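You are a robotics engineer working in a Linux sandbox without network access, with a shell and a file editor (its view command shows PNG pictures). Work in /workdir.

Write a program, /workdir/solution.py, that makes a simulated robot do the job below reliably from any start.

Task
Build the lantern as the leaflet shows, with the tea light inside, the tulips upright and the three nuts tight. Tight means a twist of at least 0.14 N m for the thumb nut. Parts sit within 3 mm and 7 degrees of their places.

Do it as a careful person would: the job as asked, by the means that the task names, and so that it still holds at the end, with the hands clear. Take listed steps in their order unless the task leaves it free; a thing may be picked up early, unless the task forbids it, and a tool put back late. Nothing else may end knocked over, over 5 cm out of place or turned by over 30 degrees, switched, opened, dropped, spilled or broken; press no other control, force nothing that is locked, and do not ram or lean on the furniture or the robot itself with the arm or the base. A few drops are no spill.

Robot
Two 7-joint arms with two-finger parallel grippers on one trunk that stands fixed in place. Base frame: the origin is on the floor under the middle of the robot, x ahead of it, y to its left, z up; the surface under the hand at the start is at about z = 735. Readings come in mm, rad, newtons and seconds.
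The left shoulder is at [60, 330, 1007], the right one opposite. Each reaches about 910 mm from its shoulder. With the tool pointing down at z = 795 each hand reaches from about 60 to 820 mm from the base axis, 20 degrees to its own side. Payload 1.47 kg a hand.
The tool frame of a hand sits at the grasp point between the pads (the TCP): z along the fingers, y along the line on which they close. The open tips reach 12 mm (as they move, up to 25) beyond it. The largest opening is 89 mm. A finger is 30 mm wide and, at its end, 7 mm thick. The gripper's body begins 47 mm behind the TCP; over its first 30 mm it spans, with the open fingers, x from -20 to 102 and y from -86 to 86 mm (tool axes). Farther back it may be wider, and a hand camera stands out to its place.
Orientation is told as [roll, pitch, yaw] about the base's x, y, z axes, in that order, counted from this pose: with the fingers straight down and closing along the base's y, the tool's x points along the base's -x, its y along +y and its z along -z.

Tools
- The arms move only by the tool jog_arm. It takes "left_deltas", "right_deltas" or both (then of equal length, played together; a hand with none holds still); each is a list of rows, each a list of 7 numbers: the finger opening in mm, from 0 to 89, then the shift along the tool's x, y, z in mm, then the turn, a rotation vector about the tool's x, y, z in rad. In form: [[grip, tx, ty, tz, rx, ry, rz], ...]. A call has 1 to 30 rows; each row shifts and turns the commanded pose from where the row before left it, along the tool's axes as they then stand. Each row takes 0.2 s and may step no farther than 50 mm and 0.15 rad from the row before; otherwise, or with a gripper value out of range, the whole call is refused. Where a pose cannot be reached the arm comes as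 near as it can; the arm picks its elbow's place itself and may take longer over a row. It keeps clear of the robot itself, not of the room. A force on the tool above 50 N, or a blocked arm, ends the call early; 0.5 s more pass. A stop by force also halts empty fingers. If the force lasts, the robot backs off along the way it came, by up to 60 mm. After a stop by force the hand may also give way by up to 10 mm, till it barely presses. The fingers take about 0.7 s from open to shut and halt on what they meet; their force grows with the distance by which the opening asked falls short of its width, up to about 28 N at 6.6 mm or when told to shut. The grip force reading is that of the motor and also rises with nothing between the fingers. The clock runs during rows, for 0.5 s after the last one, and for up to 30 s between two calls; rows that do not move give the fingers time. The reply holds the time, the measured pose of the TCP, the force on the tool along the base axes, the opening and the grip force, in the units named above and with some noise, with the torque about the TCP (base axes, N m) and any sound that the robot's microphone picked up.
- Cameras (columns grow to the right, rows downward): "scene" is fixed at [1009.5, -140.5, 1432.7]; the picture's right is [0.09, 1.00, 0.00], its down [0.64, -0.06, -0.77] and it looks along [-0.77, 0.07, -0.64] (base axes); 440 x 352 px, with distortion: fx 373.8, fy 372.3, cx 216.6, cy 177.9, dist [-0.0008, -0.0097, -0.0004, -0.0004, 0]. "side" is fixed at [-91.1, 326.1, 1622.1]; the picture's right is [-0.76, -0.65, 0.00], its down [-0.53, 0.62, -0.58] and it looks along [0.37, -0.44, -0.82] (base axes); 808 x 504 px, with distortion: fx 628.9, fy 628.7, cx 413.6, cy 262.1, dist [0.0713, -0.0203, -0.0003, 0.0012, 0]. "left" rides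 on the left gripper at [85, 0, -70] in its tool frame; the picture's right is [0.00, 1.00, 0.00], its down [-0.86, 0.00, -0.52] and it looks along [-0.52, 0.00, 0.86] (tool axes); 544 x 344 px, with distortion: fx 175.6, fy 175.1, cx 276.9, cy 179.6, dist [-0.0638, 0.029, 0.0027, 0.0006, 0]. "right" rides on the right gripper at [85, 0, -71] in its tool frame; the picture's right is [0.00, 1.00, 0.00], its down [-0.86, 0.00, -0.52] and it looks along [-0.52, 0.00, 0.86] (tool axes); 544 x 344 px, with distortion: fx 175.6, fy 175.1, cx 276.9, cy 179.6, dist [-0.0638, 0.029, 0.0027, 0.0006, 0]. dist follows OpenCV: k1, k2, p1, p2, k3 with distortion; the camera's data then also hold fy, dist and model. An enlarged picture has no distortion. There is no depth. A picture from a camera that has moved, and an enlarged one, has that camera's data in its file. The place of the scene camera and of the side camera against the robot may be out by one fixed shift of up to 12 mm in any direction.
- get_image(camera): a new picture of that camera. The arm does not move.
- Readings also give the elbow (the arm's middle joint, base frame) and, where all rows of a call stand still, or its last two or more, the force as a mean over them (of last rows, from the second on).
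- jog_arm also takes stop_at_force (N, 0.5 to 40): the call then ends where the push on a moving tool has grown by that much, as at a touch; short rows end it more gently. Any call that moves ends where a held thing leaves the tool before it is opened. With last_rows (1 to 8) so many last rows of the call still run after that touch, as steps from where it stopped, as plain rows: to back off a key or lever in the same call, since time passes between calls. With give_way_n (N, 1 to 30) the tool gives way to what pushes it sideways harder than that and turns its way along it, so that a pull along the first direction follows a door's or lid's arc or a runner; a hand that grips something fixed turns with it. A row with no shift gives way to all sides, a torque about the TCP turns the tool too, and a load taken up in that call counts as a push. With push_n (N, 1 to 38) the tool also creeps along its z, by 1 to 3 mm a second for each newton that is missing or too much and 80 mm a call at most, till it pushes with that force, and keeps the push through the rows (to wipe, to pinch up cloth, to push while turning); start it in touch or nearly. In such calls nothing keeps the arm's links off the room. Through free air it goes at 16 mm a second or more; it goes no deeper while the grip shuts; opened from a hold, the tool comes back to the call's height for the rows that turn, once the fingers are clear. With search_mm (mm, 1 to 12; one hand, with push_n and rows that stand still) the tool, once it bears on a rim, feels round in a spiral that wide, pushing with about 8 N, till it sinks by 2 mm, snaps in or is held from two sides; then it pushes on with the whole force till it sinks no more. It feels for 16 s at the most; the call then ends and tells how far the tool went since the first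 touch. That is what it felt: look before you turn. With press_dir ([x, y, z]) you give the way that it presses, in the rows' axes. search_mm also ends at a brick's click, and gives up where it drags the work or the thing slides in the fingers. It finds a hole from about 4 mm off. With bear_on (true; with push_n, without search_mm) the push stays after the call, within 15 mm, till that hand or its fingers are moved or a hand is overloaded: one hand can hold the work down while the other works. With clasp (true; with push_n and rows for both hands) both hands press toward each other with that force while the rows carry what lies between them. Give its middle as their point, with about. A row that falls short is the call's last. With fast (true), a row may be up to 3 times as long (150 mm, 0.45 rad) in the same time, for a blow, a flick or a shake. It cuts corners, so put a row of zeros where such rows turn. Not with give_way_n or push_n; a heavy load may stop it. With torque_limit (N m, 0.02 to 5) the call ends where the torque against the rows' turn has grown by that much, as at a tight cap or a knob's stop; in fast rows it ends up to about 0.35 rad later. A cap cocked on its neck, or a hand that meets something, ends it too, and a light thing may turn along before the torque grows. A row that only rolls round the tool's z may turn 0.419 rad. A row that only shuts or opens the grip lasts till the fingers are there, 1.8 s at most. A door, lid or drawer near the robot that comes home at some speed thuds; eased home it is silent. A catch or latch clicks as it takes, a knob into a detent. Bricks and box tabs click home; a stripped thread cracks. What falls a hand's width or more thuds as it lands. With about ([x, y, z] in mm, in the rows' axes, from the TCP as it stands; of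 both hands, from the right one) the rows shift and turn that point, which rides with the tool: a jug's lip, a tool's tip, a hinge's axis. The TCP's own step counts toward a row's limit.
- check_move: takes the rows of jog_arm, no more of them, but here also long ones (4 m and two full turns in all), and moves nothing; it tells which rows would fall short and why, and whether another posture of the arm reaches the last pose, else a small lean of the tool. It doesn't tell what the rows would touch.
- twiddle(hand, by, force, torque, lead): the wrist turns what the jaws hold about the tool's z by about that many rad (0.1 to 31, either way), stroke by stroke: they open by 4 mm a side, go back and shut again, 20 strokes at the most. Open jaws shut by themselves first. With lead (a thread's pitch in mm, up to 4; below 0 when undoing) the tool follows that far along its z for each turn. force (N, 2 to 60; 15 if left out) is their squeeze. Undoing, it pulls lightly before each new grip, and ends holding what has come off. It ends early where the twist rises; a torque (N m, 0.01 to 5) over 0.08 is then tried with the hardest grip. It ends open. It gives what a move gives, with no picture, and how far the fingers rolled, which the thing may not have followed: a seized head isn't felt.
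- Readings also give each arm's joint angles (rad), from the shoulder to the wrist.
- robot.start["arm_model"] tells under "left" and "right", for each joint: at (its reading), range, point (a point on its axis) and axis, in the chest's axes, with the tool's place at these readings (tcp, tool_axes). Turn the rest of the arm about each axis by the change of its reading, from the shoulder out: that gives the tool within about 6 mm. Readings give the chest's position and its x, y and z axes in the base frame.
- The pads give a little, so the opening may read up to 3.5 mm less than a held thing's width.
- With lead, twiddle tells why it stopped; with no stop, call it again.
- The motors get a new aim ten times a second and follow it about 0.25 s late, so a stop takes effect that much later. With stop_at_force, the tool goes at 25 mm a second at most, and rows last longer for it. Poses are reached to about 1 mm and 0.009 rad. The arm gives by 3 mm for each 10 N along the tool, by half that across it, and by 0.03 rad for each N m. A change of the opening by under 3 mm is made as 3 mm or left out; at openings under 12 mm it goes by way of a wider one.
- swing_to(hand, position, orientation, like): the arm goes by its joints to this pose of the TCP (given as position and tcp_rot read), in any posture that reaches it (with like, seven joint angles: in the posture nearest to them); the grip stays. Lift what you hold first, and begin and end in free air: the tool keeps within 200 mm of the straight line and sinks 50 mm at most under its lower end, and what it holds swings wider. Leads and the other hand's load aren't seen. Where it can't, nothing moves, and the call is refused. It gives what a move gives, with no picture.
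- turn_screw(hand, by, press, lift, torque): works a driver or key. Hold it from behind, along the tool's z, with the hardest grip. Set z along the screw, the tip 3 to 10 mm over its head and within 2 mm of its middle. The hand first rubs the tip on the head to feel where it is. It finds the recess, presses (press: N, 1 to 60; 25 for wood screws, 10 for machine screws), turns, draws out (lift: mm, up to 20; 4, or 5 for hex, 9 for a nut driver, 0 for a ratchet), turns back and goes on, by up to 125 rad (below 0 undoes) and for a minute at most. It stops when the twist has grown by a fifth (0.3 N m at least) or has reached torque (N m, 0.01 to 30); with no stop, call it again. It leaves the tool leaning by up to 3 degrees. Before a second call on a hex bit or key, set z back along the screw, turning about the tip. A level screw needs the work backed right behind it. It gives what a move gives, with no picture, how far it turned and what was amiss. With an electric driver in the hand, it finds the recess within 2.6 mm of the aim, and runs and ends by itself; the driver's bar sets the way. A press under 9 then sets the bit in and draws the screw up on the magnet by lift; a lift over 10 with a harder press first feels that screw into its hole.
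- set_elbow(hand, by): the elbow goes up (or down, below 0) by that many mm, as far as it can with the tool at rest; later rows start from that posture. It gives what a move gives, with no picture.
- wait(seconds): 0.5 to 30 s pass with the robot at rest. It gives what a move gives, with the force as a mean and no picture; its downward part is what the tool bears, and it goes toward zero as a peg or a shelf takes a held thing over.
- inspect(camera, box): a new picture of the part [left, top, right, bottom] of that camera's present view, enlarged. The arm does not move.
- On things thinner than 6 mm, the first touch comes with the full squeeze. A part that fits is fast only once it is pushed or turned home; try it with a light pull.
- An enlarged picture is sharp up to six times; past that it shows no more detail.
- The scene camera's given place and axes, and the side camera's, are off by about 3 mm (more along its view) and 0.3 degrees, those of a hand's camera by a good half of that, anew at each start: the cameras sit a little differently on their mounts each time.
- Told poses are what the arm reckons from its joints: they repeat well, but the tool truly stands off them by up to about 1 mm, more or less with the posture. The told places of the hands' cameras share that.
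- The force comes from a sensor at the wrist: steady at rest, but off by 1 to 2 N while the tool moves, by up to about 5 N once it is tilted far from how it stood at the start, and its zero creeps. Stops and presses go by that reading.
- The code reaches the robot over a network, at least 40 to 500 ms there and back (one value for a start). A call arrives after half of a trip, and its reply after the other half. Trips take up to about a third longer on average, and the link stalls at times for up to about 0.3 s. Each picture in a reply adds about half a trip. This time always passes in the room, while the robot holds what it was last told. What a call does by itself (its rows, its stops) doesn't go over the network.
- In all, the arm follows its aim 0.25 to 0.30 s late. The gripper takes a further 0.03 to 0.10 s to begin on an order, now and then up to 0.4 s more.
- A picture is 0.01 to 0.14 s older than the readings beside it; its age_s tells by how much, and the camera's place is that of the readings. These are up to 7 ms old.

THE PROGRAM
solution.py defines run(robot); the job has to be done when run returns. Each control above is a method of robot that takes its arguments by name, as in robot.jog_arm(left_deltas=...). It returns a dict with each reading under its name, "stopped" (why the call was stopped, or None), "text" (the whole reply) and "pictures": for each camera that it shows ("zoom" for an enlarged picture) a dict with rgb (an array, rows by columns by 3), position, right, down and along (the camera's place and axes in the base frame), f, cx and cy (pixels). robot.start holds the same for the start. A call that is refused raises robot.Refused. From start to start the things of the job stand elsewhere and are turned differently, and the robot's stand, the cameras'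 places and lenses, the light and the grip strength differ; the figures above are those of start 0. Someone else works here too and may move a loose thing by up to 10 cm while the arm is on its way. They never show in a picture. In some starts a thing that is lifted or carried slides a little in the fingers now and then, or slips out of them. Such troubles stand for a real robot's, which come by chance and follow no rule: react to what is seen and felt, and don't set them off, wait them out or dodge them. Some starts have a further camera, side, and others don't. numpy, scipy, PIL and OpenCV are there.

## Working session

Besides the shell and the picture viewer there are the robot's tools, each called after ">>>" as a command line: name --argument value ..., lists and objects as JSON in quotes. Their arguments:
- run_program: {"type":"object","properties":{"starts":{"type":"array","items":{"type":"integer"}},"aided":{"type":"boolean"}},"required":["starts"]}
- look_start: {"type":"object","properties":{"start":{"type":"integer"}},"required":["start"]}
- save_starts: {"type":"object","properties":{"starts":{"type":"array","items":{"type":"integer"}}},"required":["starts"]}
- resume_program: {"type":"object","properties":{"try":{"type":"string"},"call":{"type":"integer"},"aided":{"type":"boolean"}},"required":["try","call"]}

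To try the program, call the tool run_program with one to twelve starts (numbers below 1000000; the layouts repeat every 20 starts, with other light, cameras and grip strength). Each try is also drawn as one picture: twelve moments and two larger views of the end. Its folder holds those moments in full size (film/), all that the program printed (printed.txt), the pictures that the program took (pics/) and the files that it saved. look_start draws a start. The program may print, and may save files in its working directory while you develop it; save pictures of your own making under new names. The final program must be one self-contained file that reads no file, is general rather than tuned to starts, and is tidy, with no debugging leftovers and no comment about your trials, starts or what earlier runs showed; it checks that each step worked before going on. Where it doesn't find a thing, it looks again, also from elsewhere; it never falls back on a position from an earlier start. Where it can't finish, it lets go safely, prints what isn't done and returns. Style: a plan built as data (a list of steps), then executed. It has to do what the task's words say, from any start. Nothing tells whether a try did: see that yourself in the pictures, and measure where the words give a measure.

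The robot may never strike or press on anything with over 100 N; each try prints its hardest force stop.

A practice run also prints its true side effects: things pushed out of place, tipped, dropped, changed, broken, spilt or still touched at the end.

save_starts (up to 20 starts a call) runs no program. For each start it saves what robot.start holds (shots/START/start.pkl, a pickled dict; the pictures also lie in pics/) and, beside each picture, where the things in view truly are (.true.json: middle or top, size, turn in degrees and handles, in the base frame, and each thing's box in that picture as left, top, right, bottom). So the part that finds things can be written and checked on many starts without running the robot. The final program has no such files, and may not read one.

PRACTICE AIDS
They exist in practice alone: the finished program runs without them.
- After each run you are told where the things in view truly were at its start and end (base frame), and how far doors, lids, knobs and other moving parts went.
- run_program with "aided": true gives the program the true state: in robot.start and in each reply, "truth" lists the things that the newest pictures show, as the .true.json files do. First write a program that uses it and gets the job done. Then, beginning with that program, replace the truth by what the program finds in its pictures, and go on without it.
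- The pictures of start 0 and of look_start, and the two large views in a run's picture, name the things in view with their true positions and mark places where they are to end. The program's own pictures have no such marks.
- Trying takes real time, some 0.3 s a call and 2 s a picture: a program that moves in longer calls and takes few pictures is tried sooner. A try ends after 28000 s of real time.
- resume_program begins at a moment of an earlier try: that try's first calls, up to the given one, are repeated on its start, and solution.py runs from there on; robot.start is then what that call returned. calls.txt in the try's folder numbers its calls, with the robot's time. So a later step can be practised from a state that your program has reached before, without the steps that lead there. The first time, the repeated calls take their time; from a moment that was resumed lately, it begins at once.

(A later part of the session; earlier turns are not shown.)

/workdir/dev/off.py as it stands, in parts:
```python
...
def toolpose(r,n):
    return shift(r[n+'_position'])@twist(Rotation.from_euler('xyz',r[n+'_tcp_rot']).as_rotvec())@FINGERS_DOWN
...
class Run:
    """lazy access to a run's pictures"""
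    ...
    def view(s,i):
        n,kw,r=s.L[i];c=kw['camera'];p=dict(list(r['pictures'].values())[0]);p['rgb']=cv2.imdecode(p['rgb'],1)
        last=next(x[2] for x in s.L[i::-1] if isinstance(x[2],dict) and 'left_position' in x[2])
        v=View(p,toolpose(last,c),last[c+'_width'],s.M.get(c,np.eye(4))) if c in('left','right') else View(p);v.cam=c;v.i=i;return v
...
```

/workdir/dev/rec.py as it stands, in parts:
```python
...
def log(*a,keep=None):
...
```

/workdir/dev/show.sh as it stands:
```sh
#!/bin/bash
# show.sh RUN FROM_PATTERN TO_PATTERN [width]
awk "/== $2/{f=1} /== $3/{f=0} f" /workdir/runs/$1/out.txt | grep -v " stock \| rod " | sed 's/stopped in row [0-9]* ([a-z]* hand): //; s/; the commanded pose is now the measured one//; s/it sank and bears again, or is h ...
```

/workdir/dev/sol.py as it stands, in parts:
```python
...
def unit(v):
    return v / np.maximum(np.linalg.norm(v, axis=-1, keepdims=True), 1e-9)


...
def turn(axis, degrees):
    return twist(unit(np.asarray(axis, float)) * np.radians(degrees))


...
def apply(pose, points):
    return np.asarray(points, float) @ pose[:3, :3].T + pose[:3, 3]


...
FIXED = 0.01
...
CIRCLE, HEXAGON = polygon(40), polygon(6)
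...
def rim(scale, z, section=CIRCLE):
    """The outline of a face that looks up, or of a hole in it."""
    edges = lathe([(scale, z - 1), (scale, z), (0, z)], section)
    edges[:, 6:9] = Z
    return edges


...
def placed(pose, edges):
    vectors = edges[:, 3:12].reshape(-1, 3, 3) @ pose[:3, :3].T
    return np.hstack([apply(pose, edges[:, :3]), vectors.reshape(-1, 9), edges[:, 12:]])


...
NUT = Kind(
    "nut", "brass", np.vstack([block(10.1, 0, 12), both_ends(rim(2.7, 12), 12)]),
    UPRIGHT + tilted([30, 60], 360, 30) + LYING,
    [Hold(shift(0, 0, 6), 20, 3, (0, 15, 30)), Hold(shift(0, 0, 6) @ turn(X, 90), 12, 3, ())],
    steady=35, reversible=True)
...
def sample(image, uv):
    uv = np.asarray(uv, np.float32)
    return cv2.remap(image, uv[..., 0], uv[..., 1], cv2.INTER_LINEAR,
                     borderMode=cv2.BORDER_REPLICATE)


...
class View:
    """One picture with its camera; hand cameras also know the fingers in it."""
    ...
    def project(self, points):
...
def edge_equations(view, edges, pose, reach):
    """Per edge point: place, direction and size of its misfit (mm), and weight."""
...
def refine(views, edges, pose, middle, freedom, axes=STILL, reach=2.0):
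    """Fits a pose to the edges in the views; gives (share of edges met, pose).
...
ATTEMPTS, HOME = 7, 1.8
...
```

View /tmp/a.png

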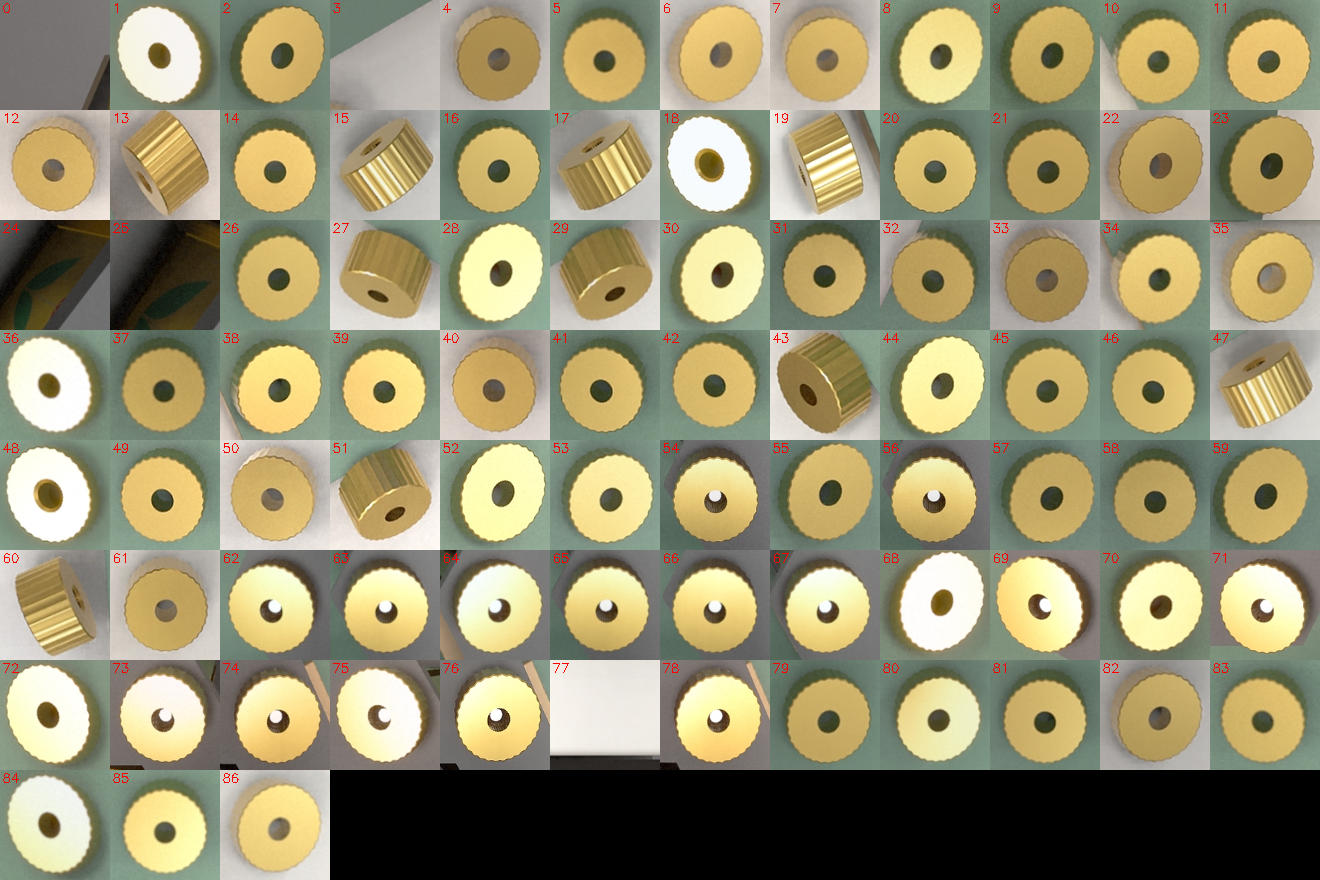

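```bash
cd /workdir; cat > dev/nutdata.py <<'E'
from off import *
def load():
    D=[]
    for run,i,pose,VV in pickle.load(open('/tmp/nuts.pkl','rb')):
        V=[]
        for rgb,f,m,p,t,o in VV:
            v=View(dict(rgb=rgb,f=f[0],fy=f[1],cx=m[0]+.5,cy=m[1]+.5,position=p[:3,3],right=p[:3,0],down=p[:3,1],along=p[:3,2]),t,o);V.append(v)
        D.append((run,i,pose,V))
    return D
E
cat > /tmp/a.py <<'E'
from nutdata import *
D=load()
def feat(view,pose,r):
    rings=[sample(view.rgb,view.project(apply(pose,np.pad(q*CIRCLE,[(0,0),(0,1)]))[None]))[0] for q in (r,4.5,6.0)]
    return np.median(np.linalg.norm(rings[0]-rings[1],axis=1))/np.median(np.linalg.norm(rings[1],axis=1))*100
for n,(run,i,pose,V) in enumerate(D):
    if n in(0,3,24,25,77): continue
    s=''
    for v in V:
        p=min((pose,pose@NUT.flip),key=lambda p:p[:3,2]@(v.eye-p[:3,3]))
        c=-p[:3,2]@unit(v.eye-p[:3,3])
        face=placed(turn(X,180),np.vstack([rim(10.1,0)[::3],rim(2.7,0)]))
        q=refine([v],face,p,0*Z,[.5,.5,.5,FIXED,FIXED,FIXED],reach=.8)[1]
        e=edge_equations(v,placed(turn(X,180),rim(3.75,0)),q,.3)[3].sum()
        s+=f" {'B' if p is pose else 'T'} c{c:.2f} f{feat(v,p,3.25):.0f}/{feat(v,q,3.25):.0f} e{e:.2f}"
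    print(n,run[-7:].strip('_start'),s,end='\n' if n%2 else ' | ')
E
timeout 500 dev/py /tmp/a.py
```

```text
1 0  T c0.97 f1/1 e0.01 T c0.96 f1/1 e0.00
2 0  T c0.96 f2/1 e0.00 T c0.97 f1/1 e0.00 | 4 0  T c0.97 f2/2 e0.00 T c0.96 f1/1 e0.00 | 5 1  T c0.97 f3/2 e0.00 T c0.95 f1/1 e0.01
6 1  T c0.97 f2/2 e0.00 T c0.95 f1/1 e0.00 | 7 1  T c0.97 f2/2 e0.00 T c0.95 f1/1 e0.00
8 10  T c0.97 f2/2 e0.02 T c0.96 f1/1 e0.03 | 9 10  T c0.96 f2/2 e0.04 T c0.97 f1/1 e0.00
10 10  T c0.96 f3/3 e0.02 T c0.97 f1/1 e0.01 | 11 17  T c0.95 f4/3 e0.00 T c0.97 f1/1 e0.02
12 17  T c0.97 f3/2 e0.00 T c0.96 f1/1 e0.03 | 13 17  T c0.17 f25/28 e0.50 B c0.19 f5/5 e0.13
14 17  T c0.97 f3/3 e0.01 T c0.96 f1/1 e0.01 | 15 4  B c0.24 f29/22 e0.38 T c0.24 f2/3 e0.03
16 4  T c0.96 f3/2 e0.00 T c0.97 f0/0 e0.00 | 17 4  T c0.24 f22/21 e0.29 B c0.24 f3/3 e0.05
18 4  T c0.97 f67/67 e0.40 T c0.95 f50/50 e0.49 | 19 4  B c0.12 f9/12 e0.40 T c0.12 f38/38 e0.76
20 4  T c0.97 f2/2 e0.00 T c0.96 f1/1 e0.01 | 21 7  T c0.96 f3/3 e0.00 T c0.97 f1/1 e0.01
22 7  T c0.97 f2/2 e0.01 T c0.96 f1/1 e0.00 | 23 7  T c0.97 f1/1 e0.01 T c0.96 f1/1 e0.00
26 11  T c0.98 f2/2 e0.00 T c0.95 f1/1 e0.00 | 27 11  T c0.40 f4/4 e0.01 T c0.81 f3/2 e0.01
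28 11  T c0.98 f1/0 e0.00 T c0.95 f2/2 e0.01 | 29 11  T c0.49 f5/5 e0.01 T c0.86 f3/2 e0.02
30 11  T c0.96 f1/1 e0.00 T c0.97 f2/1 e0.00 | 31 12  T c1.00 f2/2 e0.00 T c0.89 f5/2 e0.00
32 12  T c0.96 f3/3 e0.03 T c0.97 f1/1 e0.02 | 33 12  T c0.97 f3/2 e0.00 T c0.96 f1/1 e0.04
34 13  T c0.97 f2/2 e0.02 T c0.96 f2/2 e0.02 | 35 13  T c0.96 f48/48 e0.37 T c0.96 f62/62 e0.25
36 13  T c0.97 f1/1 e0.01 T c0.96 f2/2 e0.02 | 37 13  T c0.97 f3/3 e0.02 T c0.95 f2/2 e0.00
38 14  T c0.97 f2/1 e0.01 T c0.96 f1/1 e0.02 | 39 14  T c0.96 f3/3 e0.00 T c0.96 f1/1 e0.03
40 14  T c0.97 f5/3 e0.00 T c0.95 f1/1 e0.00 | 41 15  T c0.95 f5/3 e0.00 T c0.97 f1/1 e0.01
42 15  T c1.00 f2/2 e0.01 T c0.87 f1/1 e0.00 | 43 15  T c0.57 f5/4 e0.02 T c0.90 f2/2 e0.03
44 15  T c0.96 f2/1 e0.00 T c0.97 f1/1 e0.00 | 45 16  T c0.97 f3/3 e0.00 T c0.96 f1/0 e0.00
46 16  T c0.96 f3/2 e0.00 T c0.97 f1/1 e0.00 | 47 16  T c0.26 f18/10 e0.13 B c0.22 f6/4 e0.08
48 16  T c0.96 f65/65 e0.45 T c0.97 f49/49 e0.51 | 49 18  T c0.97 f2/2 e0.00 T c0.96 f0/0 e0.01
50 18  T c0.97 f3/3 e0.01 T c0.96 f1/1 e0.00 | 51 18  T c0.49 f6/7 e0.01 T c0.80 f3/3 e0.04
52 18  T c0.95 f2/1 e0.01 T c0.97 f1/1 e0.00 | 53 19  T c0.95 f2/2 e0.00 T c0.97 f2/1 e0.01
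54 19  T c0.96 f3/3 e0.05 T c0.95 f1/2 e0.01 | 55 19  T c0.98 f1/1 e0.02 T c0.93 f1/1 e0.00
56 19  T c0.97 f3/3 e0.04 T c0.94 f2/2 e0.05 | 57 19  T c0.95 f3/3 e0.01 T c0.97 f0/0 e0.01
58 19  T c0.96 f4/3 e0.00 T c0.96 f1/1 e0.01 | 59 19  T c1.00 f2/2 e0.04 T c0.86 f2/2 e0.01
60 19  T c0.22 f8/7 e0.13 B c0.19 f5/8 e0.13 | 61 28  T c0.97 f2/2 e0.00 T c0.96 f0/0 e0.00
62 28  T c0.95 f2/2 e0.02 T c0.97 f2/2 e0.02 | 63 28  T c0.95 f2/2 e0.03 T c0.96 f2/2 e0.03
64 28  T c0.96 f2/2 e0.06 T c0.96 f2/2 e0.03 | 65 28  T c0.97 f3/3 e0.01 T c0.95 f2/2 e0.05
66 28  T c0.95 f3/3 e0.01 T c0.97 f2/2 e0.02 | 67 28  T c0.96 f3/3 e0.03 T c0.96 f3/3 e0.07
68 3  T c0.97 f1/1 e0.01 T c0.96 f3/2 e0.01 | 69 3  T c0.97 f2/2 e0.02 T c0.95 f1/2 e0.02
70 3  T c0.97 f2/1 e0.01 T c0.95 f3/2 e0.01 | 71 3  T c0.97 f2/2 e0.02 T c0.96 f1/1 e0.01
72 3  T c0.95 f1/1 e0.04 T c0.97 f1/1 e0.02 | 73 3  T c0.97 f2/2 e0.02 T c0.96 f2/2 e0.02
74 3  T c0.95 f3/1 e0.01 T c0.98 f2/1 e0.02 | 75 3  T c0.96 f1/1 e0.03 T c0.97 f1/1 e0.00
76 3  T c0.97 f2/2 e0.03 T c0.96 f2/2 e0.01 | 78 3  T c0.96 f1/2 e0.04 T c0.97 f1/1 e0.02 | 79 6  T c0.96 f3/3 e0.00 T c0.97 f1/1 e0.00
80 6  T c0.97 f2/2 e0.00 T c0.96 f1/1 e0.00 | 81 6  T c0.96 f3/2 e0.00 T c0.97 f2/2 e0.01
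82 6  T c0.97 f3/2 e0.00 T c0.96 f2/2 e0.01 | 83 9  T c0.96 f2/2 e0.01 T c0.97 f1/1 e0.01
84 9  T c0.97 f2/2 e0.01 T c0.96 f2/2 e0.00 | 85 9  T c0.96 f2/1 e0.01 T c0.97 f1/1 e0.00
86 9  T c0.97 f2/2 e0.01 T c0.96 f1/1 e0.02 | 
```

```bash
cd /workdir; dev/show.sh 016_start3 "blue panel 2" "blue panel 3" 170 | grep -v "last look\| grip "; dev/show.sh 016_start28 "yellow panel 3" "top ring" 170 | grep -v "last look\| grip " | head -32; cat > /tmp/a.py <<'E'
from off import *
R=Run('016_start3')
for i in range(432,438):
    n,kw,r=R.L[i]
    if n=='jog_arm': print(i,{k:v for k,v in kw.items() if 'delt' not in k},len(kw['left_deltas']),{k:v for k,v in r.items() if not k.startswith(('right_','chest','truth','text','pict'))})
E
dev/py /tmp/a.py
```

```text
417 == blue panel 2 747
423 measure blue panel 0.63 0.78 <[389.5 277.6 746.4] tilt2.2@-2 yaw90.1> moved [0.1 0.2 0.3] (true [-0.6 0.5 0.2] 2)
426 pick left <[391.6 277.5 813.8] yaw90 lean-0/-0> hold 0 22.00 cost 1.89 to <[446.5 -99.1 833.7] yaw30 lean0/-0>
433 in hand 0.93 [-0.2 -0.2 0.1] [-0.2 -0 0.4] 2.00 (true [0.9 1.9 0.7] 0)
436 lower True [6.2 2.5 47.7] [2.9 1.2 0.4]
438 in hand 0.34 [-0.5 0.8 3.3] [-0.2 -0 -0.4] 2.00 (true [-8.1 -3.1 31.6] 5)
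439 search sank [7.2 2.4 34.3] [-0.2 0.2 1]
440 lower True [7.5 2 34.4] [-0.3 0.4 0.5]
442 in hand 0.35 [-1.1 0.4 6] [0.2 -0 0.4] 2.00 (true [-7.3 -2.6 35.9] 7)
443 search None [9.1 3.1 28] [-1.1 -1.7 4.2]
453 check blue panel 0.59 0.51 [0.8 0.1 -0.3] [0.1 -0.1 -0.5] (true [-1.5 -0.9 0.3] 0)
528 == yellow panel 3 871
534 measure yellow panel 0.59 0.96 <[421.1 347.9 746.1] tilt2@6 yaw89.5> moved [6 -1.2 1.8] (true [-2 -0.1 0.4] 2)
537 pick left <[423 348.1 813.6] yaw89 lean-0/0> hold 0 22.00 cost 1.30 to <[524.4 97.7 833.6] yaw90 lean0/-0>
544 in hand 0.84 [-0.4 -0.1 -0.2] [-0.4 -0.2 0.3] 1.90 (true [-0.3 0.7 2] 0)
548 lower False [1 -0.1 -0.6] [0.1 0.9 3.8]
558 check yellow panel 0.62 0.31 [-0.1 0.2 3] [0.2 0.3 -0.3] (true [0.6 0.3 0.4] 0)
558 TROUBLE it sits askew None <[532.4 171.4 920.6] yaw120 lean-0/0>
562 == yellow panel 3 933
589 measure yellow panel 0.45 0.95 <[524.9 98.8 766.5] tilt0.1@-65 yaw90> moved [-6.3 0.9 22] (true [0.1 -0.7 0] 0)
595 measure yellow panel 0.45 0.95 <[524.8 97.9 766.2] tilt0.2@83 yaw89.9> moved [-0.1 -0.6 -0.2] (true [0.2 -0 0.3] 0)
599 pick left <[524.8 98 833.7] yaw90 lean-0/0> hold 0 22.00 cost 3.10 to <[524.4 97.7 833.6] yaw90 lean0/-0>
606 in hand 0.46 [-0.7 -1 23.8] [0.2 -0.1 0.7] 1.90 (true [-0.6 -6.1 -12.7] 1)
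609 lower True [0.1 1.7 16.4] [1.4 2.7 -0.8]
611 in hand 0.43 [-1.1 1.2 19.5] [0.1 -0 -1.1] 1.90 (true [-0.5 -6.2 11] 1)
620 check yellow panel 0.56 0.18 [-0 -0.2 3.3] [0.2 0.3 -1.2] (true [0.6 -3.7 0.4] 0)
620 TROUBLE it sits askew None <[533 170.7 921.3] yaw120 lean-0/0>
624 == yellow panel 3 1038
651 measure yellow panel 0.51 0.95 <[525.2 94.3 766.5] tilt0@40 yaw89> moved [-4.6 -0.6 20.9] (true [-0.2 -0.3 -0] 0)
657 measure yellow panel 0.45 0.94 <[524.8 92.9 767] tilt0.1@69 yaw89> moved [-0.4 -1.4 0.4] (true [0.1 1 -0.5] 0)
660 pick right <[524.9 93 834.4] yaw269 lean0/-0> hold 0 22.00 cost 4.14 to <[523.9 98.4 833] yaw270 lean-0/0>
667 in hand 0.73 [0.2 1.1 9.5] [0.1 -0.2 -0.9] 1.90 (true [0.4 -3.7 -16.3] 2)
671 lower True [0.6 0.6 8.8] [-0.6 1.1 1]
673 in hand 0.54 [1.2 1.2 2.3] [-0 0.5 0.3] 1.90 (true [-0.5 -4.8 -6.8] 1)
674 search sank [0.7 0.1 6] [-0.4 1.2 0.5]
684 check yellow panel 0.55 0.47 [0.3 -1.3 -1.6] [-0 -0.3 0.5] (true [1.1 -5.4 1] 0)
434 {} 3 {'stopped': None, 'clock': 776.2, 'left_position': [447.2, -97.8, 919.6], 'left_tcp_rot': [0.002, 0.003, 0.524], 'left_force': [0.2, 0.2, -0.2], 'left_ft_torque': [-0.02, 0.03, 0.0], 'left_width': 2.0, 'left_grasp_force': 24.2, 'left_joint angles': [0.801, 0.4, 0.04, 1.653, -0.014, 1.093, -1.775], 'left_elbow': [171.1, 211.9, 1257.0], "left joints allow a turn about the tool's z of": [1.396, -5.411]}
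435 {} 1 {'stopped': None, 'clock': 777.2, 'left_position': [447.1, -98.1, 919.5], 'left_tcp_rot': [0.002, 0.003, 0.524], 'left_force': [0.2, 0.1, -0.3], 'left_mean force': [0.16, 0.15, -0.24], 'left_ft_torque': [-0.01, 0.03, 0.0], 'left_width': 2.0, 'left_grasp_force': 24.0, 'left_joint angles': [0.801, 0.4, 0.04, 1.653, -0.014, 1.093, -1.773], 'left_elbow': [171.8, 212.0, 1255.9], "left joints allow a turn about the tool's z of": [1.396, -5.411]}
436 {'stop_at_force': 5} 30 {'stopped': 'stopped in row 18 (left hand): the force on the tool passed its limit at 50 N (the readings are from after the stop); the commanded pose is now the measured one', 'clock': 781.7, 'left_position': [452.2, -96.0, 881.8], 'left_tcp_rot': [0.002, -0.016, 0.529], 'left_force': [2.9, 1.2, 0.4], 'left_ft_torque': [0.03, -0.06, 0.0], 'left_width': 2.0, 'left_grasp_force': 24.6, 'left_joint angles': [0.799, 0.442, 0.038, 1.703, -0.038, 0.995, -1.758], 'left_elbow': [179.1, 205.0, 1248.9], "left joints allow a turn about the tool's z of": [1.396, -5.411], 'stops so far': '1, the hardest at 50 N', 'stopped in row 18 (left hand)': 'the force on the tool passed its limit at 50 N (the readings are from after the stop); the commanded pose is now the measured one'}
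```

```bash
cd /workdir
cat > dev/drift.py <<'E'
from off import *
rows=[]
for run in sorted(glob.glob(f'/workdir/runs/{sys.argv[1]}_*')):
    L=pickle.load(open(run+'/log.pkl','rb'));last=L[0][2]
    for i,(n,kw,r) in enumerate(L):
        if not isinstance(r,dict) or 'left_position' not in r: continue
        if n=='jog_arm' and 'push_n' not in kw:
            h='left' if 'left_deltas' in kw else 'right';d=np.array(kw[h+'_deltas']);T=toolpose(last,h)
            want=T[:3,:3]@d[:,1:4].sum(0);got=np.array(r[h+'_position'])-T[:3,3]
            if abs(d[:,4:]).sum()<.05 and np.linalg.norm(want)>15 and abs(unit(want)[2])>.99:
                e=got-want*got[2]/want[2]
                rows.append((np.linalg.norm(e),run[-11:],i,h,e[:2].round(1),T[:3,3].round(),round(got[2]),np.array(r[h+'_joint angles']),np.array(r[h+'_elbow']).round(),(r['stopped'] or '')[28:70]))
        last=r
rows.sort(key=lambda x:-x[0]);print(len(rows),np.percentile([r[0] for r in rows],[50,90,99]))
for r in rows[:22]: print(*r[1:])
E
timeout 500 dev/py dev/drift.py "01[456]"
```

```text
3708 [0.51 1.04 1.98]
/016_start3 436 left [5.2 2.1] [447. -98. 920.] -38 [ 0.8   0.44  0.04  1.7  -0.04  0.99 -1.76] [ 179.  205. 1249.] ): the force on the tool passed its limit 
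016_start19 1559 right [ 0.6 -3.7] [515.   4. 898.] 21 [ 0.44  0.36  0.21  1.72 -0.09  1.08 -1.41] [ 193. -255. 1263.] 
016_start19 202 right [-2.3 -2.7] [522. -72. 828.] 90 [ 0.3   0.23  0.22  1.92 -0.06  1.   -1.03] [ 167. -285. 1281.] 
016_start19 1120 right [-2.1 -2.6] [550. -96. 872.] 49 [ 0.38  0.26  0.06  1.86  0.01  1.   -0.18] [ 174. -281. 1277.] ): the held thing left the tool; the comma
016_start19 586 right [-3.1  1.1] [513. -61. 826.] 92 [ 0.29  0.24  0.27  1.9  -0.06  1.02 -2.08] [ 169. -283. 1280.] 
016_start19 1785 right [-2.6 -1.7] [523.   2. 898.] 19 [ 0.54  0.36  0.1   1.72 -0.05  1.06  0.94] [ 189. -247. 1262.] 
/014_start0 1273 left [ 0.9 -3. ] [393.  -4. 964.] -34 [ 0.7   0.04  0.09  2.1   0.    0.98 -1.84] [ 107.  284. 1297.] 
016_start19 1719 right [ 0.4 -3. ] [523.  14. 898.] 21 [ 0.57  0.4   0.08  1.66 -0.06  1.09  0.94] [ 193. -239. 1257.] 
016_start19 1391 right [-2.   1.8] [517.  13. 898.] 20 [ 0.6   0.38  0.06  1.69 -0.03  1.08  0.14] [ 188. -238. 1260.] 
/014_start0 1296 left [-2.3 -1.2] [398. -33. 847.] 37 [ 0.73  0.25  0.14  1.97 -0.15  1.02 -1.54] [ 145.  243. 1279.] 
016_start19 166 right [ 0.9 -2.4] [530. -65. 828.] 91 [ 0.39  0.27  0.13  1.85 -0.05  1.02 -1.04] [ 175. -275. 1276.] 
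/014_start1 146 left [1.1 2.3] [420.  97. 923.] -90 [ 0.07  0.09  0.5   2.38 -0.07  0.69 -0.95] [ 130.  300. 1295.] 
016_start19 395 right [-2.  -1.4] [526. -62. 827.] 92 [ 0.36  0.26  0.18  1.87 -0.06  1.01  0.  ] [ 173. -278. 1278.] 
016_start19 1008 left [2.3 0.7] [471. 198. 814.] 25 [-0.3   0.1   0.6   2.35 -0.08  0.71 -1.21] [ 137.  322. 1294.] 
016_start28 450 left [ 2.3 -0.5] [507. 348. 814.] 25 [-0.03  0.12 -0.01  2.29  0.    0.72 -1.61] [ 148.  333. 1291.] 
016_start19 948 left [ 2.3 -0.2] [492. 278. 814.] 25 [-0.65  0.12  0.78  2.34 -0.13  0.72 -1.36] [ 141.  346. 1293.] 
/016_start3 445 left [-0.1  2.3] [455. -94. 871.] 36 [ 0.74  0.39  0.09  1.71 -0.04  1.02 -1.77] [ 175.  219. 1258.] 
/016_start6 669 right [-1.   2.1] [472. 109. 925.] -27 [ 0.79  0.5   0.03  1.56 -0.02  1.08 -1.26] [ 190. -195. 1238.] 
/014_start4 911 right [-2.3  0.5] [516.  50. 874.] 40 [ 0.65  0.44  0.07  1.61 -0.05  1.07 -0.8 ] [ 195. -223. 1250.] 
/016_start3 748 left [ 1.7 -1.6] [367. -53. 922.] -21 [ 0.84  0.14  0.05  2.07 -0.01  0.92 -0.67] [ 120.  258. 1289.] 
/014_start0 1686 right [ 1.4 -1.8] [366. -41. 838.] 39 [ 0.36 -0.04  0.39  2.36  0.02  0.82 -0.84] [  88. -298. 1302.] 
016_start19 183 right [-2.3 -0.1] [514. -46. 827.] 92 [ 0.37  0.26  0.2   1.87 -0.05  1.02 -1.01] [ 172. -275. 1277.] 
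```

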